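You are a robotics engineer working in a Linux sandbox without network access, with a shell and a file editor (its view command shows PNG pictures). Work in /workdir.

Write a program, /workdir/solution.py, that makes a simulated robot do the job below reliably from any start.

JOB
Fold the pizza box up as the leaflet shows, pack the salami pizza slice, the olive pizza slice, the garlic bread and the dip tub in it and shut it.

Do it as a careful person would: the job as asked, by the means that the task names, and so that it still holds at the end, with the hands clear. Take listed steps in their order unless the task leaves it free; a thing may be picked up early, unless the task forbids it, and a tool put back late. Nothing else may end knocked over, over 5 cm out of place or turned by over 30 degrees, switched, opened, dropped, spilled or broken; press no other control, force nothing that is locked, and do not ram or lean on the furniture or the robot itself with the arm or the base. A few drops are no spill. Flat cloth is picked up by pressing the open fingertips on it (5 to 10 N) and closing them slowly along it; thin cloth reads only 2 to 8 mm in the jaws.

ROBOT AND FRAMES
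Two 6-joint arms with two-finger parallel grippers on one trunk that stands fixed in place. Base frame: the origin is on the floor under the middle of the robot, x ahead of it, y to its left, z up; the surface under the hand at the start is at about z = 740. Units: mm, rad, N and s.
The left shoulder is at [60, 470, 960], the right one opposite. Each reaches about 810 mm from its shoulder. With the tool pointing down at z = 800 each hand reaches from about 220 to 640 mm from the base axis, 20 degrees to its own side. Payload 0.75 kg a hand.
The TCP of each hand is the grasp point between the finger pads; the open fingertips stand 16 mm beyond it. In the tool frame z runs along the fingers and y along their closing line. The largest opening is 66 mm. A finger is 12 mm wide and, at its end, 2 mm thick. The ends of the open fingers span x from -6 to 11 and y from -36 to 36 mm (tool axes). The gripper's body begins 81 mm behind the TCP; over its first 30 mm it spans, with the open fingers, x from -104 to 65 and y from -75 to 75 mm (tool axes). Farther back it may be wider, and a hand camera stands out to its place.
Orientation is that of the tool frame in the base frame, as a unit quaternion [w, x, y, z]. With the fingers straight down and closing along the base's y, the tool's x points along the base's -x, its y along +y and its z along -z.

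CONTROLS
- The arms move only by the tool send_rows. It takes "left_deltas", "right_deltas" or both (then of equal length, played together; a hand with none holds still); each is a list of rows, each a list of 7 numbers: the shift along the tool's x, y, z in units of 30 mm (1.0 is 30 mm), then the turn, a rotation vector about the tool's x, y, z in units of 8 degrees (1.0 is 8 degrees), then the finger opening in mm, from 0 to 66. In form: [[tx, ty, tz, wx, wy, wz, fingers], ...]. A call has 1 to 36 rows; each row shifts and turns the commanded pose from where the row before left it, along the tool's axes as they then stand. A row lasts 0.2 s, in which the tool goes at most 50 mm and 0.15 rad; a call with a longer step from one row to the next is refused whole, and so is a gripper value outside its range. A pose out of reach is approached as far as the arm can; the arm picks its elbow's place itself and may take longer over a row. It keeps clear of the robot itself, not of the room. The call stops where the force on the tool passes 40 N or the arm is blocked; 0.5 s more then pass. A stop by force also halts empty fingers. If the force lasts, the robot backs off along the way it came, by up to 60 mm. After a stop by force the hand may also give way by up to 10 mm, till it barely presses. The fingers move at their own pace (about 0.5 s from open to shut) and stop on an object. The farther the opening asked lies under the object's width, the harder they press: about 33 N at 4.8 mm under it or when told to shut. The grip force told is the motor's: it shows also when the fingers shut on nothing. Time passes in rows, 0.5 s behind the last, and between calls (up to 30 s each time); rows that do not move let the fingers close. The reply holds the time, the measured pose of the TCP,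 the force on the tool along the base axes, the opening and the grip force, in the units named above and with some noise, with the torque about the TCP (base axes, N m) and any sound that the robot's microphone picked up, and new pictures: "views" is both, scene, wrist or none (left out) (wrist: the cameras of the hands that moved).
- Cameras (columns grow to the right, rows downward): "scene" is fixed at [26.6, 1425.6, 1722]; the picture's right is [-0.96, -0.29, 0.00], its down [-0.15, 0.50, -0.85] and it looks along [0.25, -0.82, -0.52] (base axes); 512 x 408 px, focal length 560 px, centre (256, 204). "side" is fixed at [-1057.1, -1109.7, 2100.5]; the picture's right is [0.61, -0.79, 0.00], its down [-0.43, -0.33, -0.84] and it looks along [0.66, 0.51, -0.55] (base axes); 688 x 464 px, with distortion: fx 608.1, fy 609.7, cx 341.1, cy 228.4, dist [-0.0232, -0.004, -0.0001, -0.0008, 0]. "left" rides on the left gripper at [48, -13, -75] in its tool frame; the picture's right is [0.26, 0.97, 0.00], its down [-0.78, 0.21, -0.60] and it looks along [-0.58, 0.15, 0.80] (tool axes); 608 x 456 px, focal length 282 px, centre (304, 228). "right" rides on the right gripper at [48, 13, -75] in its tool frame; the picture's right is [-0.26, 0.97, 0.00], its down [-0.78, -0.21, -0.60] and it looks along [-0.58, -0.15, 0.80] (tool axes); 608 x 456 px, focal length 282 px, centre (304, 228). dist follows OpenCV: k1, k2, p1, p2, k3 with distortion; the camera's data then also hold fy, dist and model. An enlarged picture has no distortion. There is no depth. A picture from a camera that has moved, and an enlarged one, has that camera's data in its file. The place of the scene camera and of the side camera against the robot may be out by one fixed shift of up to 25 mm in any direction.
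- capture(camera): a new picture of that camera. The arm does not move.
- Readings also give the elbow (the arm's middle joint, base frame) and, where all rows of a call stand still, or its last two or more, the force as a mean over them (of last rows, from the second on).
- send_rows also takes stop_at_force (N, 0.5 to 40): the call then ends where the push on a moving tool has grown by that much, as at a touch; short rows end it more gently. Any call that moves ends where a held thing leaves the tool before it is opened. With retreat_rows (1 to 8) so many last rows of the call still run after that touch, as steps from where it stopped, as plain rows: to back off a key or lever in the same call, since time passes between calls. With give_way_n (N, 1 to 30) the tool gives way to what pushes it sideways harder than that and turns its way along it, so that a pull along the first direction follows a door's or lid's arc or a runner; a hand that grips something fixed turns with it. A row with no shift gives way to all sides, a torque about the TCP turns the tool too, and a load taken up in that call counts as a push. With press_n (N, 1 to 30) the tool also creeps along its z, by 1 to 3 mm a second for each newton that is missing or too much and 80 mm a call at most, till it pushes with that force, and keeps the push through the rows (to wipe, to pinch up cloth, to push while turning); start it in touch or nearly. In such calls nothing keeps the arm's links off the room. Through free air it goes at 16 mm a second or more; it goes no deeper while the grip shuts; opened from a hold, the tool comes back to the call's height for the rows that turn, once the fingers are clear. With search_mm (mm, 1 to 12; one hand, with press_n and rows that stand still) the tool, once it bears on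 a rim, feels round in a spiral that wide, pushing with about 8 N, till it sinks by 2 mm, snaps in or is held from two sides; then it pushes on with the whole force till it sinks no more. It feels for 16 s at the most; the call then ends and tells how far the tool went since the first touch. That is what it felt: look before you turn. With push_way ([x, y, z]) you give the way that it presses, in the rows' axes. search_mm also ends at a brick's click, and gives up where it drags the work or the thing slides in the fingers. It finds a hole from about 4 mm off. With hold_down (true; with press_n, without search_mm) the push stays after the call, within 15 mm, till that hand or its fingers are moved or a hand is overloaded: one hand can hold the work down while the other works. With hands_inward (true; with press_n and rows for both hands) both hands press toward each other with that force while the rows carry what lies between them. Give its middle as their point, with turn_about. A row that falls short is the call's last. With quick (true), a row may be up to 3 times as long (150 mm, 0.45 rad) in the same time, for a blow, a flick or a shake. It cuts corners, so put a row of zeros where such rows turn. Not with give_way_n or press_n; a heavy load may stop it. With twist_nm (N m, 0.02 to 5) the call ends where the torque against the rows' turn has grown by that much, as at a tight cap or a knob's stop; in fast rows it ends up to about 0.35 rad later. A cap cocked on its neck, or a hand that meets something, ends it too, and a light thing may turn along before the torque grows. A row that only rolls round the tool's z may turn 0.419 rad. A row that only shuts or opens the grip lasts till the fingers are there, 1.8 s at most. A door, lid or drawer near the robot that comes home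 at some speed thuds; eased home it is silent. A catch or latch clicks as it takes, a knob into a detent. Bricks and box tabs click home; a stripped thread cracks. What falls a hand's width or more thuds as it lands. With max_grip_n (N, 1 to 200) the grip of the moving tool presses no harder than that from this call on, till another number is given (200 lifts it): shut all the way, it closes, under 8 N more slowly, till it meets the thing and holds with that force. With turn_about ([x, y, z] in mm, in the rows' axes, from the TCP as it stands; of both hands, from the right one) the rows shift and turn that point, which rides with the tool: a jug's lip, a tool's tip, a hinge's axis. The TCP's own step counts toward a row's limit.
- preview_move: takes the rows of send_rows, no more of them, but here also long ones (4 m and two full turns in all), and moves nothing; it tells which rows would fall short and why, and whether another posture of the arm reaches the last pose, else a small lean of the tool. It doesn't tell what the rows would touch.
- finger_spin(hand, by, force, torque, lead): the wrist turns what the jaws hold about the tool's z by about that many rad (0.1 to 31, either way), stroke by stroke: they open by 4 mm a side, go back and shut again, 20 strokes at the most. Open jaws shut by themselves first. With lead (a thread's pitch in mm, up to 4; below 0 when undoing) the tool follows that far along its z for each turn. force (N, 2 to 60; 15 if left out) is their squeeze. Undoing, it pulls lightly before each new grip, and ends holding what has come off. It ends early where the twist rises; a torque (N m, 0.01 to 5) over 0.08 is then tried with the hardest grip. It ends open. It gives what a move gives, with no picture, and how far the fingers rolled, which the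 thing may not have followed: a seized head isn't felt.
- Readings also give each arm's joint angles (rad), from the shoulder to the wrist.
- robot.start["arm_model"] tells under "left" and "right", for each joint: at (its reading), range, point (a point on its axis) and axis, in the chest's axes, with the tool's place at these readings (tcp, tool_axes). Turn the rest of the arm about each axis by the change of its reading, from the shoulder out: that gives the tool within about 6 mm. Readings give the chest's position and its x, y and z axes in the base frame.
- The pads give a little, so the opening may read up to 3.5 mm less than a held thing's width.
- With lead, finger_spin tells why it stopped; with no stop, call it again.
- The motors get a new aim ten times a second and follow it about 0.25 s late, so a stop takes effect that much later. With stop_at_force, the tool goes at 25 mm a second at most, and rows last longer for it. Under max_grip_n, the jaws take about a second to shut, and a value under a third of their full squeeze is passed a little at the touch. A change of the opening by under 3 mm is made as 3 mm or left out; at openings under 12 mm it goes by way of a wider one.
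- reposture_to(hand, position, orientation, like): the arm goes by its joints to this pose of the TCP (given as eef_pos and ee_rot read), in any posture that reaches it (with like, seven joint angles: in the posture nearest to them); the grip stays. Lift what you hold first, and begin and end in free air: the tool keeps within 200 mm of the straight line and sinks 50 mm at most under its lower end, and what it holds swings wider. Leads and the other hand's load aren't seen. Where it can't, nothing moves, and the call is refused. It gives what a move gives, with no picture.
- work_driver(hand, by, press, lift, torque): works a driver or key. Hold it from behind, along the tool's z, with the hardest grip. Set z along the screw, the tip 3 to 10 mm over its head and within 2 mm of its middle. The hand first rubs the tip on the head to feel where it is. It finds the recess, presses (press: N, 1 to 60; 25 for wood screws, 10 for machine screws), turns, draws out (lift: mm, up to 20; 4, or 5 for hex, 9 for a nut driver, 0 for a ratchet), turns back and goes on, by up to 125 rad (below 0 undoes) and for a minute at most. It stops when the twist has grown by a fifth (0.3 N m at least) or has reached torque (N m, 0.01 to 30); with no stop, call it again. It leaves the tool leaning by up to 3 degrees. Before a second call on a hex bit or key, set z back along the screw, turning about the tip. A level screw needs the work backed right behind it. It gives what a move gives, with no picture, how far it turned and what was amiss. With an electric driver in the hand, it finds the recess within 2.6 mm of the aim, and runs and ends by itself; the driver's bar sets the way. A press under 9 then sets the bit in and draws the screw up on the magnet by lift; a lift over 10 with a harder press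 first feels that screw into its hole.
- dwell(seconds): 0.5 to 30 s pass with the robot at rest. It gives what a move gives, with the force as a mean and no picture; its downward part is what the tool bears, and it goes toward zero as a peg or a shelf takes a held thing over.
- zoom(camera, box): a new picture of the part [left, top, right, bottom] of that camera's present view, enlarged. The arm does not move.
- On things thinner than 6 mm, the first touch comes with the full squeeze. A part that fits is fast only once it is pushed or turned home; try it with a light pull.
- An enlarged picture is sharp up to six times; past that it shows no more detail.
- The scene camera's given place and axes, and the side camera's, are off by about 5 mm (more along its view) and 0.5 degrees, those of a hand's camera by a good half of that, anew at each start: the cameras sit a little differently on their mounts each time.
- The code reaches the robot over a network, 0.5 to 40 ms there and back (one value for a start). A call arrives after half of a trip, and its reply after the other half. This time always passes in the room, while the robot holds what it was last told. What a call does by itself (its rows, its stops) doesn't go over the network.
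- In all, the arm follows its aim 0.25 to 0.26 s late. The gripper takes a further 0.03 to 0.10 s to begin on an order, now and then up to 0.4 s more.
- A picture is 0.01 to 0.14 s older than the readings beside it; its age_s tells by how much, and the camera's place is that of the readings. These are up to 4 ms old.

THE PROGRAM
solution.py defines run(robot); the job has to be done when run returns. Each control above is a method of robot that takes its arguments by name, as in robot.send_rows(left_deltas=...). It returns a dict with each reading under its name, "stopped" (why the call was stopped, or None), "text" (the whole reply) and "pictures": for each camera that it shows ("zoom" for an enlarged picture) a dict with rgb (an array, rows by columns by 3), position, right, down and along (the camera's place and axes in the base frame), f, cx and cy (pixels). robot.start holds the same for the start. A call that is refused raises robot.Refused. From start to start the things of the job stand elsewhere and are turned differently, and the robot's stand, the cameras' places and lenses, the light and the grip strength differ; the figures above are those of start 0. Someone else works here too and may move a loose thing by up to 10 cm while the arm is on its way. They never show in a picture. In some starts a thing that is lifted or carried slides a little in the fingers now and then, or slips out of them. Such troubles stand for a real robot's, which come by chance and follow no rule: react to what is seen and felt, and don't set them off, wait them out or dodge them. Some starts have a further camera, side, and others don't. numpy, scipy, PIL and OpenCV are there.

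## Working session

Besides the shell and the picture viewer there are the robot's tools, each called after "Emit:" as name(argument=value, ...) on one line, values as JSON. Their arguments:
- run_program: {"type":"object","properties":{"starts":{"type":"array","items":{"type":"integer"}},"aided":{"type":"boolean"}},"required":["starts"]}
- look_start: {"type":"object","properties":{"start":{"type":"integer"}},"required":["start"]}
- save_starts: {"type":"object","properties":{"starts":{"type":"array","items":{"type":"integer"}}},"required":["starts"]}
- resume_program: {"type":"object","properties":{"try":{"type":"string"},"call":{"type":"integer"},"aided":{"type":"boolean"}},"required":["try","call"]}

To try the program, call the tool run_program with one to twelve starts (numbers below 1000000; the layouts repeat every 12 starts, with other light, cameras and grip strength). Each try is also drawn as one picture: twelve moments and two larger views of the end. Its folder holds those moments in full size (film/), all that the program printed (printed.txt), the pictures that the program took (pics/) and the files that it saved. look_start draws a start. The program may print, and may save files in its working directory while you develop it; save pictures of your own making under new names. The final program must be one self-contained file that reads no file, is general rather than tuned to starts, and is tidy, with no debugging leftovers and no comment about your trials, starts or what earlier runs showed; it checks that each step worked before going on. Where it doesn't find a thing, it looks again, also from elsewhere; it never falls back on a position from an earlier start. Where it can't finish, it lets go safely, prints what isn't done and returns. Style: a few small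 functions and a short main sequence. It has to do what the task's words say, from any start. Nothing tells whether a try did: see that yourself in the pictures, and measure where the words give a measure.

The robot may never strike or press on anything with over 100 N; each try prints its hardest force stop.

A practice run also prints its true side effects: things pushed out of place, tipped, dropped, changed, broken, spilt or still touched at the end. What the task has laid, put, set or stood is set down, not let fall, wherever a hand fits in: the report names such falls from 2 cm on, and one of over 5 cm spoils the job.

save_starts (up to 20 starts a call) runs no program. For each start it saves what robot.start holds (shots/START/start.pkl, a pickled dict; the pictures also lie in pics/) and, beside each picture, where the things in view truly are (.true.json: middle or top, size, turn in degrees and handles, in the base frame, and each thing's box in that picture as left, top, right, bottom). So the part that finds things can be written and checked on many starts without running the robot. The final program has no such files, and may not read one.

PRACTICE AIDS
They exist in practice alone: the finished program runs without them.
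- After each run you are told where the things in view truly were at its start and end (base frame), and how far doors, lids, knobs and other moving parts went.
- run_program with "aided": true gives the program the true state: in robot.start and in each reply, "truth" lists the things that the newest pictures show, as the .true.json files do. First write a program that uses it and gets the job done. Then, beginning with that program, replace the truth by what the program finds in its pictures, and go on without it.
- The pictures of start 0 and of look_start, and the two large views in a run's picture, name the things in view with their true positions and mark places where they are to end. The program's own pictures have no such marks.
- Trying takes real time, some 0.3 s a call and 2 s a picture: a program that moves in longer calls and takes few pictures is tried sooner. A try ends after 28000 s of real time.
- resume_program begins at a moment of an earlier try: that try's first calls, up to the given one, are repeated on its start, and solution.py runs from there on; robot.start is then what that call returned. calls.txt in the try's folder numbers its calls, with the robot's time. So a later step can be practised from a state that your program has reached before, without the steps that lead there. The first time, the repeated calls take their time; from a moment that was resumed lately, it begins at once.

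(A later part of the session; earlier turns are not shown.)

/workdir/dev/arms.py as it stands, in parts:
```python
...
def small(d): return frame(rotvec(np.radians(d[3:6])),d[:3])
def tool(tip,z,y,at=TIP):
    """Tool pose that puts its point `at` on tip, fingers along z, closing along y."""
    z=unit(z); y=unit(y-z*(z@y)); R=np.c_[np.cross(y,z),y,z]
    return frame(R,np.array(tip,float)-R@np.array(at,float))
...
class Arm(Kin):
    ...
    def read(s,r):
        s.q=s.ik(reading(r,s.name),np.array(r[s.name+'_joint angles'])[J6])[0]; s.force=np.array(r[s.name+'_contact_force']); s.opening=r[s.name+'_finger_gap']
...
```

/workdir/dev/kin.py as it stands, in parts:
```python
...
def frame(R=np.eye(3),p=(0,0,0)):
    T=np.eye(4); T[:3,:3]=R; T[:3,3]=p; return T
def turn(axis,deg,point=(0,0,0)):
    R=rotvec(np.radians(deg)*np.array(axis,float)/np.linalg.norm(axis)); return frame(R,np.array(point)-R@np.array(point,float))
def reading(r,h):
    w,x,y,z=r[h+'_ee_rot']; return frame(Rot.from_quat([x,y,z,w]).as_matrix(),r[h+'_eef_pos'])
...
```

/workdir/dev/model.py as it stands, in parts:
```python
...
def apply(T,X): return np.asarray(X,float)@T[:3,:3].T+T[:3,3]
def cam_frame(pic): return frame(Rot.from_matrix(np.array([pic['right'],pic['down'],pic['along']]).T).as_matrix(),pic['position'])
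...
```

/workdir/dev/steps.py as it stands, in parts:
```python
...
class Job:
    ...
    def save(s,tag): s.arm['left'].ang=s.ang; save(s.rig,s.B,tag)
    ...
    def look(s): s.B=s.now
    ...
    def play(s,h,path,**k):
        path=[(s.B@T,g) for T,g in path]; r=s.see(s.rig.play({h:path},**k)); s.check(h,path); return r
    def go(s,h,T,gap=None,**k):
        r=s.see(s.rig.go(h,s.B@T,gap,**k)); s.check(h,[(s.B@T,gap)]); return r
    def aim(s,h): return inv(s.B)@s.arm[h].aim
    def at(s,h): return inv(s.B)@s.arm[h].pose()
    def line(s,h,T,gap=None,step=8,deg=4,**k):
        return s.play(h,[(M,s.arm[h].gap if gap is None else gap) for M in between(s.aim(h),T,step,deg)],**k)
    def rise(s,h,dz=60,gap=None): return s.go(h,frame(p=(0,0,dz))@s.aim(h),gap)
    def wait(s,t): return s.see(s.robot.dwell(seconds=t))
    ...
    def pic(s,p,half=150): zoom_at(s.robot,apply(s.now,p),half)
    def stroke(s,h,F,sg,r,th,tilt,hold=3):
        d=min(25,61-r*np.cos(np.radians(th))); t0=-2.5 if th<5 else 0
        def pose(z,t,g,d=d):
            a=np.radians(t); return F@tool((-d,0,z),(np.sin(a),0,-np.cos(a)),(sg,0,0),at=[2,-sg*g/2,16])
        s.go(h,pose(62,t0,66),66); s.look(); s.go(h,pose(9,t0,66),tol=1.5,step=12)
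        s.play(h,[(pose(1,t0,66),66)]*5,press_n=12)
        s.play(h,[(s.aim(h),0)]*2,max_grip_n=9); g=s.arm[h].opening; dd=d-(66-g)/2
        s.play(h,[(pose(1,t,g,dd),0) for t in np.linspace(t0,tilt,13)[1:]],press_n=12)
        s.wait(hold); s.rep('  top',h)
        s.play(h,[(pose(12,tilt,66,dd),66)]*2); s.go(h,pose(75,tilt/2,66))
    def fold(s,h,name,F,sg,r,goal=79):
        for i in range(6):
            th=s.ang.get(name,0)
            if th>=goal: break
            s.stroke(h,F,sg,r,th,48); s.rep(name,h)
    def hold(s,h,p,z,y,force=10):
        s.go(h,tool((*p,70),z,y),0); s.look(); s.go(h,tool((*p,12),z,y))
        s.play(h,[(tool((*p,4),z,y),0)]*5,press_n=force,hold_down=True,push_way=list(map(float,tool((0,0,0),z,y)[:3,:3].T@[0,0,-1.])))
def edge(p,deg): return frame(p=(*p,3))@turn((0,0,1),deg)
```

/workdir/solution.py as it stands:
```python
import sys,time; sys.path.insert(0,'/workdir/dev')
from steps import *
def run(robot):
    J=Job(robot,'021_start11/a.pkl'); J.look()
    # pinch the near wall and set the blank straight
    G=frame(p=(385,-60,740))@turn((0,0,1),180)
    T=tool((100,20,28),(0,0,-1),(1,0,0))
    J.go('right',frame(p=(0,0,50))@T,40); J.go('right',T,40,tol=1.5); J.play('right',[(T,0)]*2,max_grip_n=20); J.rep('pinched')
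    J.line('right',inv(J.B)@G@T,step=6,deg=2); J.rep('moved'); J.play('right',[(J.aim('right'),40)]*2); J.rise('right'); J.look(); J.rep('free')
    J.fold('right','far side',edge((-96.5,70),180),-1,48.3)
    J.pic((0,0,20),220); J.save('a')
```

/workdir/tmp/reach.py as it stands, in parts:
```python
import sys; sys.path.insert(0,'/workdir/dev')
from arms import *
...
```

Emit:
resume_program(try="021_start11", call=118, aided=true)

```text
start 11: the program ran to its end; ended at 725 s after 66 calls; force stops 1, the hardest at 40 N; side effects: none; picture: runs/022_start11/film.png
truly, at the start (base frame, mm): pizza box middle [463.0, -104.0, 741.0], turned 176.0 degrees; salami pizza slice middle [687.0, 292.0, 762.0], turned -165.0 degrees; pizza box inside top [463.0, -106.0, 743.0], turned 176.0 degrees; olive pizza slice middle [599.0, 254.0, 762.0], turned 10.0 degrees; garlic bread middle [508.0, 243.0, 761.0], turned 108.0 degrees; dip tub middle [431.0, 227.0, 763.0], turned 102.0 degrees; pizza board middle [569.0, 257.0, 746.0], turned 102.0 degrees; pizza box right side middle [342.0, -97.0, 741.0], turned to 0.0 degrees (shut 90.0, open 0.0); pizza box right front ear middle [350.0, 30.0, 741.0], turned to -0.0 degrees (shut 90.0, open 0.0); pizza box right back ear middle [335.0, -222.0, 741.0], turned to 0.0 degrees (shut 90.0, open 0.0); pizza box front wall middle [470.0, 21.0, 741.0], turned to -0.0 degrees (shut 90.0, open 0.0); pizza box wall top middle [472.0, 49.0, 741.0], turned to 0.0 degrees (shut 90.0, open 0.0); pizza box inner wall middle [474.0, 75.0, 741.0], turned to 0.0 degrees (shut 90.0, open 0.0); pizza box back wall middle [455.0, -230.0, 741.0], turned to -0.0 degrees (shut 90.0, open 0.0); pizza box right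 lid wing middle [336.0, -346.0, 741.0], turned to 0.0 degrees (shut 90.0, open 0.0); pizza box left side middle [583.0, -112.0, 741.0], turned to 0.0 degrees (shut 90.0, open 0.0)
truly, at the end (base frame, mm): pizza box middle [443.0, -53.0, 741.0], turned 179.0 degrees; salami pizza slice middle [687.0, 292.0, 762.0], turned -165.0 degrees; pizza box inside top [443.0, -55.0, 743.0], turned 179.0 degrees; olive pizza slice middle [599.0, 254.0, 762.0], turned 10.0 degrees; garlic bread middle [508.0, 243.0, 761.0], turned 108.0 degrees; dip tub middle [431.0, 227.0, 763.0], turned 102.0 degrees; pizza box left back ear middle [561.0, -181.0, 742.0], turned to 0.5 degrees (shut 90.0, open 0.0); pizza box back wall middle [440.0, -179.0, 742.0], turned to 0.0 degrees (shut 90.0, open 0.0); pizza box left lid wing middle [549.0, -305.0, 742.0], turned to 0.1 degrees (shut 90.0, open 0.0); pizza box lid middle [438.0, -299.0, 742.0], turned to -0.0 degrees (shut 90.0, open 0.0); pizza box right back ear middle [340.0, -177.0, 765.0], turned to -1.0 degrees (shut 90.0, open 0.0); pizza box left side middle [563.0, -56.0, 742.0], turned to 0.3 degrees (shut 90.0, open 0.0); pizza box right front ear middle [345.0, 76.0, 765.0], turned to -1.0 degrees (shut 90.0, open 0.0); pizza box inner wall middle [446.0, 127.0, 742.0], turned to -0.1 degrees (shut 90.0, open 0.0); pizza box wall top middle [445.0, 100.0, 742.0], turned to -0.1 degrees (shut 90.0, open 0.0); pizza box right side middle [343.0, -51.0, 765.0], turned to 82.3 degrees (shut 90.0, open 0.0)
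truly, parts that move: pizza box right side turns from 90 (shut) to 0 (open) degrees: 0 at the start, 0 to 139.2 on the way, 82.3 at the end; pizza box right front ear turns from 90 (shut) to 0 (open) degrees: -0 at the start, -7.3 to -0 on the way, -1 at the end; pizza box right back ear turns from 90 (shut) to 0 (open) degrees: 0 at the start, -7.5 to 0 on the way, -1 at the end; pizza box front wall turns from 90 (shut) to 0 (open) degrees: -0 at the start, -0 to 0.5 on the way, 0.2 at the end; pizza box wall top turns from 90 (shut) to 0 (open) degrees: 0 at the start, -0.1 to 0 on the way, -0.1 at the end; pizza box inner wall turns from 90 (shut) to 0 (open) degrees: 0 at the start, -0.1 to 0 on the way, -0.1 at the end; pizza box back wall turns from 90 (shut) to 0 (open) degrees: -0 at the start, -0.2 to 0.3 on the way, 0 at the end; pizza box right lid wing turns from 90 (shut) to 0 (open) degrees: 0 at the start, 0 to 0.2 on the way, 0.2 at the end
pinched [98 22 26] g 2 F 6 ns=89 [407 -61] 174 
moved [98 21 27] g 2 F 16 ns=89 [386 -59] 179 
free [100  22  84] g 40 F 8 ns=83 [386 -59] 179 
  top [-87  69   6] g 0 F 10 ns=83 [418 -53] 180 
far side [-108   72   47] g 66 F 7 ns=83 [398 -61] 180 
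  top [-89  68   7] g 0 F 17 ns=82 [433 -54] 180 
far side [-108   71   46] g 66 F 12 ns=82 [415 -61] 179 
  top [-89  68   8] g 1 F 17 ns=82 [451 -54] 179 
far side [-102   69   77] g 66 F 15 ns=82 [443 -53] 179 
   !! out of reach right 28.8 [ 548.9 -127.8  768.2]
  top [-76 195 108] g 0 F 31 ns=82 [443 -53] 179 
far side [-55 162  75] g 66 F 7 ns=82 [443 -53] 179 
  top [-82 192 112] g 0 F 21 ns=82 [443 -53] 179 
far side [-64 158  81] g 66 F 9 ns=82 [443 -53] 179 
  top [-85 188 195] g 0 F 29 ns=82 [443 -53] 179 
far side [-70 152 162] g 66 F 5 ns=82 [443 -53] 179 
== saved a at call 184
```

```bash
cd /workdir; grep -n "stop\|>>" runs/022_start11/printed.txt | cut -c1-200; python3 - <<'EOF'
s=open('solution.py').read()
s=s[:s.index("    J.fold(")]+'''    J.save('a'); h='right'; F=edge((-96.5,70),180); A=J.arm[h]
    from an2 import fit
    def pose(z,t,g=66,d=12):
        a=np.radians(t); return F@tool((-d,0,z),(np.sin(a),0,-np.cos(a)),(-1,0,0),at=[2,g/2,16])
    def rep(s,r):
        g=A.opening; T=inv(J.now@F)@A.pose(); x=''
        if h in r['pictures']:
            pic=r['pictures'][h]; M=small(A.cal[12:])@inv(reading(r,h))@cam_frame(pic); C,n,med,cov=fit(pic,A.pose()@M,J.now,(14,10,6,4,3,3)); V=inv(J.now@F)@C@inv(M); x=(n,apply(V,[2,g/2,16]),apply(V,[2,-g/2,16]))
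        print(s,'in',apply(T,[2,g/2,16]),'out',apply(T,[2,-g/2,16]),g,A.force,x)
    rep('high',J.go(h,pose(62,-2.5),66,views='wrist')); J.look()
    for t in (-7,-2.5,2):
        rep('low',J.go(h,pose(12,t),tol=1.5,step=12))
        rep(f'press {t}',J.play(h,[(pose(1 if t>-5 else 6,t),66)]*5,press_n=12,views='wrist'))
        J.rise(h,45)
    J.pic((-100,70,10),100)
'''
open('solution.py','w').write(s)
EOF
```

```text
(no output)
```

Emit:
resume_program(try="021_start11", call=118, aided=true)

```text
start 11: the program ran to its end; ended at 618 s after 21 calls; force stops 0; side effects: none; picture: runs/023_start11/film.png
truly, at the start (base frame, mm): pizza box middle [463.0, -104.0, 741.0], turned 176.0 degrees; salami pizza slice middle [687.0, 292.0, 762.0], turned -165.0 degrees; pizza box inside top [463.0, -106.0, 743.0], turned 176.0 degrees; olive pizza slice middle [599.0, 254.0, 762.0], turned 10.0 degrees; garlic bread middle [508.0, 243.0, 761.0], turned 108.0 degrees; dip tub middle [431.0, 227.0, 763.0], turned 102.0 degrees; pizza board middle [569.0, 257.0, 746.0], turned 102.0 degrees; pizza box right side middle [342.0, -97.0, 741.0], turned to 0.0 degrees (shut 90.0, open 0.0); pizza box right front ear middle [350.0, 30.0, 741.0], turned to -0.0 degrees (shut 90.0, open 0.0); pizza box right back ear middle [335.0, -222.0, 741.0], turned to 0.0 degrees (shut 90.0, open 0.0); pizza box front wall middle [470.0, 21.0, 741.0], turned to -0.0 degrees (shut 90.0, open 0.0); pizza box wall top middle [472.0, 49.0, 741.0], turned to 0.0 degrees (shut 90.0, open 0.0); pizza box inner wall middle [474.0, 75.0, 741.0], turned to 0.0 degrees (shut 90.0, open 0.0); pizza box back wall middle [455.0, -230.0, 741.0], turned to -0.0 degrees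 (shut 90.0, open 0.0); pizza box right lid wing middle [336.0, -346.0, 741.0], turned to 0.0 degrees (shut 90.0, open 0.0); pizza box left side middle [583.0, -112.0, 741.0], turned to 0.0 degrees (shut 90.0, open 0.0)
truly, at the end (base frame, mm): pizza box middle [390.0, -56.0, 741.0], turned 180.0 degrees; salami pizza slice middle [687.0, 292.0, 762.0], turned -165.0 degrees; pizza box inside top [390.0, -58.0, 743.0], turned 180.0 degrees; olive pizza slice middle [599.0, 254.0, 762.0], turned 10.0 degrees; garlic bread middle [508.0, 243.0, 761.0], turned 108.0 degrees; dip tub middle [431.0, 227.0, 763.0], turned 102.0 degrees; pizza box left back ear middle [510.0, -182.0, 742.0], turned to 0.2 degrees (shut 90.0, open 0.0); pizza box left side middle [511.0, -56.0, 742.0], turned to 0.3 degrees (shut 90.0, open 0.0); pizza box back wall middle [390.0, -182.0, 742.0], turned to 0.0 degrees (shut 90.0, open 0.0); pizza box left lid wing middle [500.0, -306.0, 742.0], turned to 0.0 degrees (shut 90.0, open 0.0); pizza box left front ear middle [511.0, 71.0, 742.0], turned to 0.2 degrees (shut 90.0, open 0.0); pizza box lid middle [390.0, -302.0, 742.0], turned to -0.0 degrees (shut 90.0, open 0.0); pizza box right back ear middle [290.0, -181.0, 765.0], turned to -1.1 degrees (shut 90.0, open 0.0); pizza box right side middle [291.0, -56.0, 765.0], turned to 82.9 degrees (shut 90.0, open 0.0); pizza box inner wall middle [391.0, 124.0, 742.0], turned to -0.1 degrees (shut 90.0, open 0.0); pizza box front wall middle [391.0, 70.0, 742.0], turned to 0.2 degrees (shut 90.0, open 0.0)
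truly, parts that move: pizza box right side turns from 90 (shut) to 0 (open) degrees: 0 at the start, 0 to 89.1 on the way, 82.9 at the end; pizza box right front ear turns from 90 (shut) to 0 (open) degrees: -0 at the start, -1 to -0 on the way, -1 at the end; pizza box right back ear turns from 90 (shut) to 0 (open) degrees: 0 at the start, -1.1 to 0 on the way, -1.1 at the end; pizza box front wall turns from 90 (shut) to 0 (open) degrees: -0 at the start, -0 to 0.2 on the way, 0.2 at the end; pizza box wall top turns from 90 (shut) to 0 (open) degrees: 0 at the start, -0.1 to 0 on the way, -0.1 at the end; pizza box inner wall turns from 90 (shut) to 0 (open) degrees: 0 at the start, -0.1 to 0 on the way, -0.1 at the end; pizza box back wall turns from 90 (shut) to 0 (open) degrees: -0 at the start, -0.1 to 0.1 on the way, 0 at the end; pizza box right lid wing turns from 90 (shut) to 0 (open) degrees: 0 at the start, 0 to 0.1 on the way, 0.1 at the end
pinched [98 21 27] g 2 F 17 ns=89 [406 -61] 174 
moved [98 21 27] g 2 F 18 ns=89 [385 -60] 179 
free [99 22 83] g 40 F 8 ns=83 [385 -60] 179 
== saved a at call 125
high in [-12.9   1.5  64.6] out [53.1  1.3 61.3] 66.1 [-19.3 -14.7   0.4] (np.int64(122), array([-11.8,   1.2,  63.8]), array([54.2,  1.1, 60.5]))
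low in [-11.2   0.4  12.2] out [54.4  0.9  4.3] 66.1 [-22.2 -15.4   3.9] 
press -7 in [-8.5  2.1  6.3] out [54.5  1.1 -0.8] 63.4 [ 5.   3.8 18.3] (np.int64(115), array([-7.5,  1.2,  6.4]), array([55.5,  0.1, -0.7]))
low in [-12.9  -0.3  11.1] out [53.2 -0.7  8.3] 66.1 [22.3 17.4 -6.2] 
press -2.5 in [-8.9  2.6  2.1] out [57.2  2.9  0.9] 66.1 [-19.  -14.7  16.9] (np.int64(112), array([-7.4,  1.7,  1.6]), array([58.7,  2.3,  0.4]))
low in [-16.8  -2.9  11. ] out [49.2 -3.3 13. ] 66.1 [12.1 10.5 -5.8] 
press 2 in [-13.2  -1.8   1.9] out [52.8 -1.8  5. ] 66.1 [-10.5  -7.4  18.5] (np.int64(111), array([-12.2,  -2.5,   1.6]), array([53.9, -2.5,  4.7]))
```

```bash
cd /workdir
python3 - <<'EOF'
s=open('dev/steps.py').read()
a=s.index("    def stroke("); b=s.index("    def fold(")
s=s[:a]+'''    def stroke(s,h,F,sg,r,th,tilt,hold=3):
        d=min(25,61-r*np.cos(np.radians(th))); t0=-3.2 if th<5 else 0; A=s.arm[h]
        def pose(z,t,g,d=d):
            a=np.radians(t); return F@tool((-d,0,z),(np.sin(a),0,-np.cos(a)),(sg,0,0),at=[2,-sg*g/2,18])
        lean=lambda:np.degrees(np.arcsin(sg*(inv(F)@s.at(h))[2,1]))
        s.go(h,pose(62,t0,66),66); s.look(); s.go(h,pose(7,t0,66),tol=1.5,step=12)
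        for i in range(4):
            s.play(h,[(pose(-1,t0,66),66)]*4,press_n=12)
            if th>=5 or -3.1<lean()<-2.2: break
            print('  lean',round(lean(),1)); t0+=-2.6-lean()
        s.play(h,[(s.aim(h),r*np.cos(np.radians(th))+d-14 if th<5 else 0)]*2,max_grip_n=9); g=A.opening; dd=d-(66-g)/2
        if th<5:
            print('  bite',g,s.rig.last[h+'_grip_force'],round(lean(),1))
            if s.rig.last[h+'_grip_force']<4: s.rise(h,70); return
        s.play(h,[(pose(-1,t,g,dd),0) for t in np.linspace(t0,tilt,13)[1:]],press_n=12)
        s.wait(hold); s.rep('  top',h)
        s.play(h,[(pose(12,tilt,66,dd),66)]*2); s.go(h,pose(75,tilt/2,66))
    def carry(s,x,y,yaw=180,v=20):
        h='right'; G=frame(p=(x,y,740))@turn((0,0,1),yaw); T=tool((99,v,28),(0,0,-1),(1,0,0))
        s.go(h,frame(p=(0,0,55))@T,40); s.look(); s.go(h,T,40,tol=1.5); s.play(h,[(T,0)]*2,max_grip_n=20)
        s.line(h,inv(s.B)@G@T,step=12,deg=3); s.play(h,[(s.aim(h),40)]*2); s.rise(h); s.look(); s.rep('carried')
    def ear(s,h,su,sv,z,y,top=155):
        def tip(a,zz=30):
            a=np.radians(a); e=np.array([-su*np.sin(a),sv*np.cos(a)]); n=np.array([su*np.cos(a),sv*np.sin(a)])
            return tool((*(np.array([su*100,sv*98.2])+38*e+9*n),zz),z,y)
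        s.go(h,tip(-22,85),0); s.look(); s.go(h,tip(-22),tol=2)
        for a,b in ((-22,60),(60,120),(120,top)):
            s.play(h,[(tip(t),0) for t in np.linspace(a,b,int((b-a)/9)+2)[1:]]); s.rep(f'  ear {b}',h)
        s.wait(4); s.play(h,[(tip(t),0) for t in np.linspace(top,70,10)[1:]]); s.rise(h); s.rep('ear',h)
'''+s[b:]
open('dev/steps.py','w').write(s)
EOF
cat > solution.py <<'EOF'
import sys,time; sys.path.insert(0,'/workdir/dev')
from steps import *
def run(robot):
    J=Job(robot,'023_start11/a.pkl'); J.look()
    J.carry(380,-170)
    J.fold('right','far side',edge((-96.5,70),180),-1,48.3)
    J.carry(380,-60); J.save('a')
    J.hold('right',(0,60),(0,-.45,-1),(1,0,0))
    J.ear('left',1,-1,(0,.3,-1),(0,1,0))
    J.ear('left',-1,-1,(-.25,.35,-1),(0,1,0))
    J.pic((0,0,20),220); J.save('b')
EOF
```

```text
(no output)
```

Emit:
resume_program(try="023_start11", call=125, aided=true)

```text
start 11: the program ran to its end; ended at 789 s after 89 calls; force stops 0; side effects: pizza box is still touched; picture: runs/024_start11/film.png
truly, at the start (base frame, mm): pizza box middle [463.0, -104.0, 741.0], turned 176.0 degrees; salami pizza slice middle [687.0, 292.0, 762.0], turned -165.0 degrees; pizza box inside top [463.0, -106.0, 743.0], turned 176.0 degrees; olive pizza slice middle [599.0, 254.0, 762.0], turned 10.0 degrees; garlic bread middle [508.0, 243.0, 761.0], turned 108.0 degrees; dip tub middle [431.0, 227.0, 763.0], turned 102.0 degrees; pizza board middle [569.0, 257.0, 746.0], turned 102.0 degrees; pizza box right side middle [342.0, -97.0, 741.0], turned to 0.0 degrees (shut 90.0, open 0.0); pizza box right front ear middle [350.0, 30.0, 741.0], turned to -0.0 degrees (shut 90.0, open 0.0); pizza box right back ear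 middle [335.0, -222.0, 741.0], turned to 0.0 degrees (shut 90.0, open 0.0); pizza box front wall middle [470.0, 21.0, 741.0], turned to -0.0 degrees (shut 90.0, open 0.0); pizza box wall top middle [472.0, 49.0, 741.0], turned to 0.0 degrees (shut 90.0, open 0.0); pizza box inner wall middle [474.0, 75.0, 741.0], turned to 0.0 degrees (shut 90.0, open 0.0); pizza box back wall middle [455.0, -230.0, 741.0], turned to -0.0 degrees (shut 90.0, open 0.0); pizza box right lid wing middle [336.0, -346.0, 741.0], turned to 0.0 degrees (shut 90.0, open 0.0); pizza box left side middle [583.0, -112.0, 741.0], turned to 0.0 degrees (shut 90.0, open 0.0)
truly, at the end (base frame, mm): pizza box middle [400.0, -56.0, 741.0], turned 173.0 degrees; salami pizza slice middle [687.0, 292.0, 762.0], turned -165.0 degrees; pizza box inside top [399.0, -57.0, 743.0], turned 173.0 degrees; olive pizza slice middle [599.0, 254.0, 762.0], turned 10.0 degrees; garlic bread middle [508.0, 243.0, 761.0], turned 108.0 degrees; dip tub middle [431.0, 227.0, 763.0], turned 102.0 degrees; pizza box back wall middle [385.0, -181.0, 741.0], turned to 0.1 degrees (shut 90.0, open 0.0); pizza box right back ear middle [286.0, -168.0, 765.0], turned to -0.9 degrees (shut 90.0, open 0.0); pizza box left front ear middle [534.0, 57.0, 742.0], turned to 0.3 degrees (shut 90.0, open 0.0); pizza box front wall middle [414.0, 69.0, 742.0], turned to 0.1 degrees (shut 90.0, open 0.0); pizza box right side middle [301.0, -44.0, 765.0], turned to 83.0 degrees (shut 90.0, open 0.0); pizza box wall top middle [418.0, 96.0, 742.0], turned to 0.5 degrees (shut 90.0, open 0.0); pizza box inner wall middle [421.0, 123.0, 742.0], turned to 0.9 degrees (shut 90.0, open 0.0); pizza box left back ear middle [504.0,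 -194.0, 742.0], turned to 1.3 degrees (shut 90.0, open 0.0); pizza box left side middle [519.0, -70.0, 742.0], turned to 0.2 degrees (shut 90.0, open 0.0); pizza box right front ear middle [317.0, 82.0, 766.0], turned to 2.8 degrees (shut 90.0, open 0.0)
truly, parts that move: pizza box right side turns from 90 (shut) to 0 (open) degrees: 0 at the start, 0 to 123.5 on the way, 83 at the end; pizza box right front ear turns from 90 (shut) to 0 (open) degrees: -0 at the start, -1 to 15.2 on the way, 2.8 at the end; pizza box right back ear turns from 90 (shut) to 0 (open) degrees: 0 at the start, -1.1 to 0 on the way, -0.9 at the end; pizza box front wall turns from 90 (shut) to 0 (open) degrees: -0 at the start, -6.1 to 0.4 on the way, 0.1 at the end; pizza box wall top turns from 90 (shut) to 0 (open) degrees: 0 at the start, -0.1 to 1.8 on the way, 0.5 at the end; pizza box inner wall turns from 90 (shut) to 0 (open) degrees: 0 at the start, -0.1 to 3 on the way, 0.9 at the end; pizza box back wall turns from 90 (shut) to 0 (open) degrees: -0 at the start, -0.2 to 1.3 on the way, 0.1 at the end; pizza box right lid wing turns from 90 (shut) to 0 (open) degrees: 0 at the start, 0 to 0.2 on the way, 0.2 at the end
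carried [97 21 87] g 40 F 10 ns=83 [ 378 -167] 181 
  bite 55.6 8.2 -2.6
  top [-95  71  16] g 4 F 5 ns=83 [ 392 -166] 181 
far side [-102   71   81] g 66 F 9 ns=83 [ 390 -166] 181 
  bite 55.3 7.6 -2.5
  top [-94  72  13] g 11 F 5 ns=83 [ 402 -166] 181 
far side [-106   72   77] g 66 F 9 ns=83 [ 395 -165] 181 
  bite 55.6 8.1 -2.4
  top [-95  72  14] g 10 F 5 ns=83 [ 408 -163] 181 
far side [-106   72   78] g 66 F 8 ns=83 [ 402 -163] 181 
  bite 56.5 8.4 -2.7
  top [-94  72  14] g 5 F 5 ns=82 [ 414 -163] 181 
far side [-105   72   79] g 66 F 8 ns=82 [ 407 -163] 181 
  bite 56.5 7.8 -2.5
  top [-93  70  14] g 0 F 5 ns=82 [ 419 -162] 180 
far side [-106   71   76] g 66 F 7 ns=82 [ 412 -162] 180 
  lean -2.1
  bite 55.3 7.8 -2.7
  top [-95  71  14] g 0 F 4 ns=82 [ 424 -163] 180 
far side [-101   72   77] g 66 F 7 ns=82 [ 422 -163] 180 
carried [100  22  86] g 40 F 7 ns=83 [383 -60] 179 
== saved a at call 193
   !! out of reach left 14.6 [277.9 113.7 842.5]
  ear 60 [  86 -121   30] g 0 F 21 ns=115 nfe=15 front=-6 inner=3 [391 -56] 178 TILT1
  ear 120 [ 82 -79  31] g 0 F 16 ns=124 [397 -57] 175 
  ear 155 [ 93 -61  31] g 0 F 16 ns=109 [397 -57] 175 
ear [  92 -109   89] g 0 F 9 ns=83 nfe=3 [399 -56] 173 
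  ear 60 [ -71 -125   26] g 0 F 20 ns=83 nfe=3 [399 -56] 173 
  ear 120 [-64 -86  30] g 0 F 18 ns=83 nfe=3 [399 -56] 173 
  ear 155 [-76 -67  30] g 0 F 21 ns=83 nfe=3 [400 -56] 173 
ear [ -67 -120   86] g 0 F 8 ns=83 nfe=3 [400 -56] 173 
== saved b at call 214
```

```bash
cd /workdir
cat > solution.py <<'EOF'
import sys,time; sys.path.insert(0,'/workdir/dev')
from steps import *
def run(robot):
    s=J=Job(robot,'024_start11/a.pkl'); J.look()
    J.carry(370,-240); J.save('a')
    h='right'; A=J.arm[h]; F=edge((-96.5,70),180); d=12; sg=-1
    def pose(z,t,g,d=d):
        a=np.radians(t); return F@tool((-d,0,z),(np.sin(a),0,-np.cos(a)),(sg,0,0),at=[2,-sg*g/2,18])
    def rep(x,r):
        g=A.opening; T=inv(J.now@F)@A.pose()
        print(x,'in',apply(T,[2,g/2,18])[[0,2]],'out',apply(T,[2,-g/2,18])[[0,2]],g,r['right_grip_force'],A.force,J.ang['far side'])
    s.go(h,pose(62,-3.2,66),66); s.look(); s.go(h,pose(7,-3.2,66),tol=1.5,step=12)
    rep('press',s.play(h,[(pose(-1,-3.2,66),66)]*4,press_n=12))
    rep('shut',s.play(h,[(s.aim(h),0)]*2,max_grip_n=9,views='wrist')); g=A.opening; dd=d-(66-g)/2
    for a,b in ((-3.2,0),(0,4),(4,10),(10,20),(20,35)):
        rep(b,s.play(h,[(pose(-1,t,g,dd),0) for t in np.linspace(a,b,4)[1:]],press_n=12))
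        if A.opening<30: break
    s.go(h,pose(75,10,66),66); s.look()
    # near back ear, no holder
    def grip(a,z=30):
        a=np.radians(a); e=np.array([-np.sin(a),np.cos(a),0]); n=np.array([np.cos(a),np.sin(a),0])
        return tool(np.array([96.5,98.2,z])+36*e,(0,0,-1),n)
    s.go(h,frame(p=(3,0,55))@grip(0),30); s.go(h,frame(p=(3,0,0))@grip(0),30,tol=1.5); s.play(h,[(grip(0),0)]*2,max_grip_n=20); s.rep('pinch')
    for a,b in ((0,15),(15,30)):
        s.play(h,[(grip(t),0) for t in np.linspace(a,b,4)[1:]]); s.rep(b)
    s.play(h,[(grip(t),0) for t in np.linspace(30,0,6)[1:]]); s.play(h,[(s.aim(h),30)]*2); s.rise(h); s.rep('free')
EOF
```

```text
(no output)
```

Emit:
resume_program(try="024_start11", call=193, aided=true)

```text
start 11: the program ran to its end; ended at 784 s after 24 calls; force stops 0; side effects: none; picture: runs/025_start11/film.png
truly, at the start (base frame, mm): pizza box middle [463.0, -104.0, 741.0], turned 176.0 degrees; salami pizza slice middle [687.0, 292.0, 762.0], turned -165.0 degrees; pizza box inside top [463.0, -106.0, 743.0], turned 176.0 degrees; olive pizza slice middle [599.0, 254.0, 762.0], turned 10.0 degrees; garlic bread middle [508.0, 243.0, 761.0], turned 108.0 degrees; dip tub middle [431.0, 227.0, 763.0], turned 102.0 degrees; pizza board middle [569.0, 257.0, 746.0], turned 102.0 degrees; pizza box right side middle [342.0, -97.0, 741.0], turned to 0.0 degrees (shut 90.0, open 0.0); pizza box right front ear middle [350.0, 30.0, 741.0], turned to -0.0 degrees (shut 90.0, open 0.0); pizza box right back ear middle [335.0, -222.0, 741.0], turned to 0.0 degrees (shut 90.0, open 0.0); pizza box front wall middle [470.0, 21.0, 741.0], turned to -0.0 degrees (shut 90.0, open 0.0); pizza box wall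 top middle [472.0, 49.0, 741.0], turned to 0.0 degrees (shut 90.0, open 0.0); pizza box inner wall middle [474.0, 75.0, 741.0], turned to 0.0 degrees (shut 90.0, open 0.0); pizza box back wall middle [455.0, -230.0, 741.0], turned to -0.0 degrees (shut 90.0, open 0.0); pizza box right lid wing middle [336.0, -346.0, 741.0], turned to 0.0 degrees (shut 90.0, open 0.0); pizza box left side middle [583.0, -112.0, 741.0], turned to 0.0 degrees (shut 90.0, open 0.0)
truly, at the end (base frame, mm): pizza box middle [381.0, -232.0, 741.0], turned -178.0 degrees; salami pizza slice middle [687.0, 292.0, 762.0], turned -165.0 degrees; pizza box inside top [381.0, -233.0, 743.0], turned -178.0 degrees; olive pizza slice middle [599.0, 254.0, 762.0], turned 10.0 degrees; garlic bread middle [508.0, 243.0, 761.0], turned 108.0 degrees; dip tub middle [431.0, 227.0, 763.0], turned 102.0 degrees; pizza box right back ear middle [288.0, -359.0, 766.0], turned to 6.3 degrees (shut 90.0, open 0.0); pizza box back wall middle [384.0, -357.0, 741.0], turned to -0.0 degrees (shut 90.0, open 0.0); pizza box right side middle [281.0, -235.0, 765.0], turned to 83.0 degrees (shut 90.0, open 0.0); pizza box right lid wing middle [277.0, -484.0, 742.0], turned to 0.2 degrees (shut 90.0, open 0.0); pizza box lid middle [388.0, -478.0, 741.0], turned to -0.0 degrees (shut 90.0, open 0.0); pizza box left back ear middle [505.0, -353.0, 742.0], turned to 0.3 degrees (shut 90.0, open 0.0); pizza box left lid wing middle [499.0, -478.0, 742.0], turned to 0.3 degrees (shut 90.0, open 0.0); pizza box lid flap middle [391.0, -594.0, 742.0], turned to 0.0 degrees (shut 90.0, open 0.0); pizza box right front ear middle [277.0, -107.0, 765.0], turned to -0.9 degrees (shut 90.0, open 0.0); pizza box left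 side middle [501.0, -228.0, 742.0], turned to 0.9 degrees (shut 90.0, open 0.0)
truly, parts that move: pizza box right side turns from 90 (shut) to 0 (open) degrees: 0 at the start, 0 to 89.7 on the way, 83 at the end; pizza box right front ear turns from 90 (shut) to 0 (open) degrees: -0 at the start, -1 to -0 on the way, -0.9 at the end; pizza box right back ear turns from 90 (shut) to 0 (open) degrees: 0 at the start, -1.3 to 27.8 on the way, 6.3 at the end; pizza box front wall turns from 90 (shut) to 0 (open) degrees: -0 at the start, -0 to 0.4 on the way, 0.2 at the end; pizza box wall top turns from 90 (shut) to 0 (open) degrees: 0 at the start, -0.1 to 0 on the way, -0.1 at the end; pizza box inner wall turns from 90 (shut) to 0 (open) degrees: 0 at the start, -0.1 to 0 on the way, -0.1 at the end; pizza box back wall turns from 90 (shut) to 0 (open) degrees: -0 at the start, -0.2 to 0.2 on the way, -0 at the end; pizza box right lid wing turns from 90 (shut) to 0 (open) degrees: 0 at the start, 0 to 0.2 on the way, 0.2 at the end
carried [99 22 88] g 40 F 9 ns=83 [ 370 -238] 180 
== saved a at call 201
press in [-8.7 -0.9] out [55.7 -3.9] 64.4 0.1 [ 0.6 -0.1 25.6] 0.1
shut in [-8.7 -1.1] out [47.  -3.5] 55.8 8.2 [-3.3 -1.3 24.9] 0.3
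0 in [-8.4 -0.9] out [47.2 -0.2] 55.6 7.5 [ 6.7  2.7 12.5] 4.1
4 in [-8.7 -0.6] out [28.   3.4] 36.9 2.0 [-4.1 -1.7 12. ] 0.9
10 in [-7.6 -0.8] out [7.4 2.4] 15.3 1.6 [ 1.9  3.3 16.5] 0.9
pinch [ 97 134  30] g 2 F 11 ns=89 [ 386 -235] 179 
15 [ 88 133  29] g 2 F 7 ns=90 nbe=15 [ 383 -234] 180 
30 [ 81 129  30] g 2 F 8 ns=90 nbe=28 [ 380 -232] 182 
free [ 99 133  90] g 30 F 9 ns=83 nbe=6 [ 381 -232] 182
```

```bash
cd /workdir; ls; ls dev runs; wc -l dev/*.py solution.py
```

```text
dev
pics
runs
shots
solution.py
start0
tmp
dev:
__pycache__
an1.py
an2.py
an3.py
an4.py
arms.py
base0.py
coll.py
exp.py
kin.py
model.py
mont.py
proxy.py
steps.py
top.py

runs:
002_start0
003_start1
004_start1
005_start1
006_start1
006_start2
006_start7
007_start11
008_start11
009_start11
010_start11
011_start11
012_start11
013_start11
014_start11
015_start11
016_start11
017_start11
018_start11
019_start11
020_start11
021_start11
022_start11
023_start11
024_start11
025_start11
   22 dev/an1.py
   69 dev/an2.py
   28 dev/an3.py
   27 dev/an4.py
  103 dev/arms.py
   18 dev/base0.py
   29 dev/coll.py
   38 dev/exp.py
   35 dev/kin.py
   53 dev/model.py
   15 dev/mont.py
    8 dev/proxy.py
   74 dev/steps.py
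   17 dev/top.py
   26 solution.py
  562 total
```

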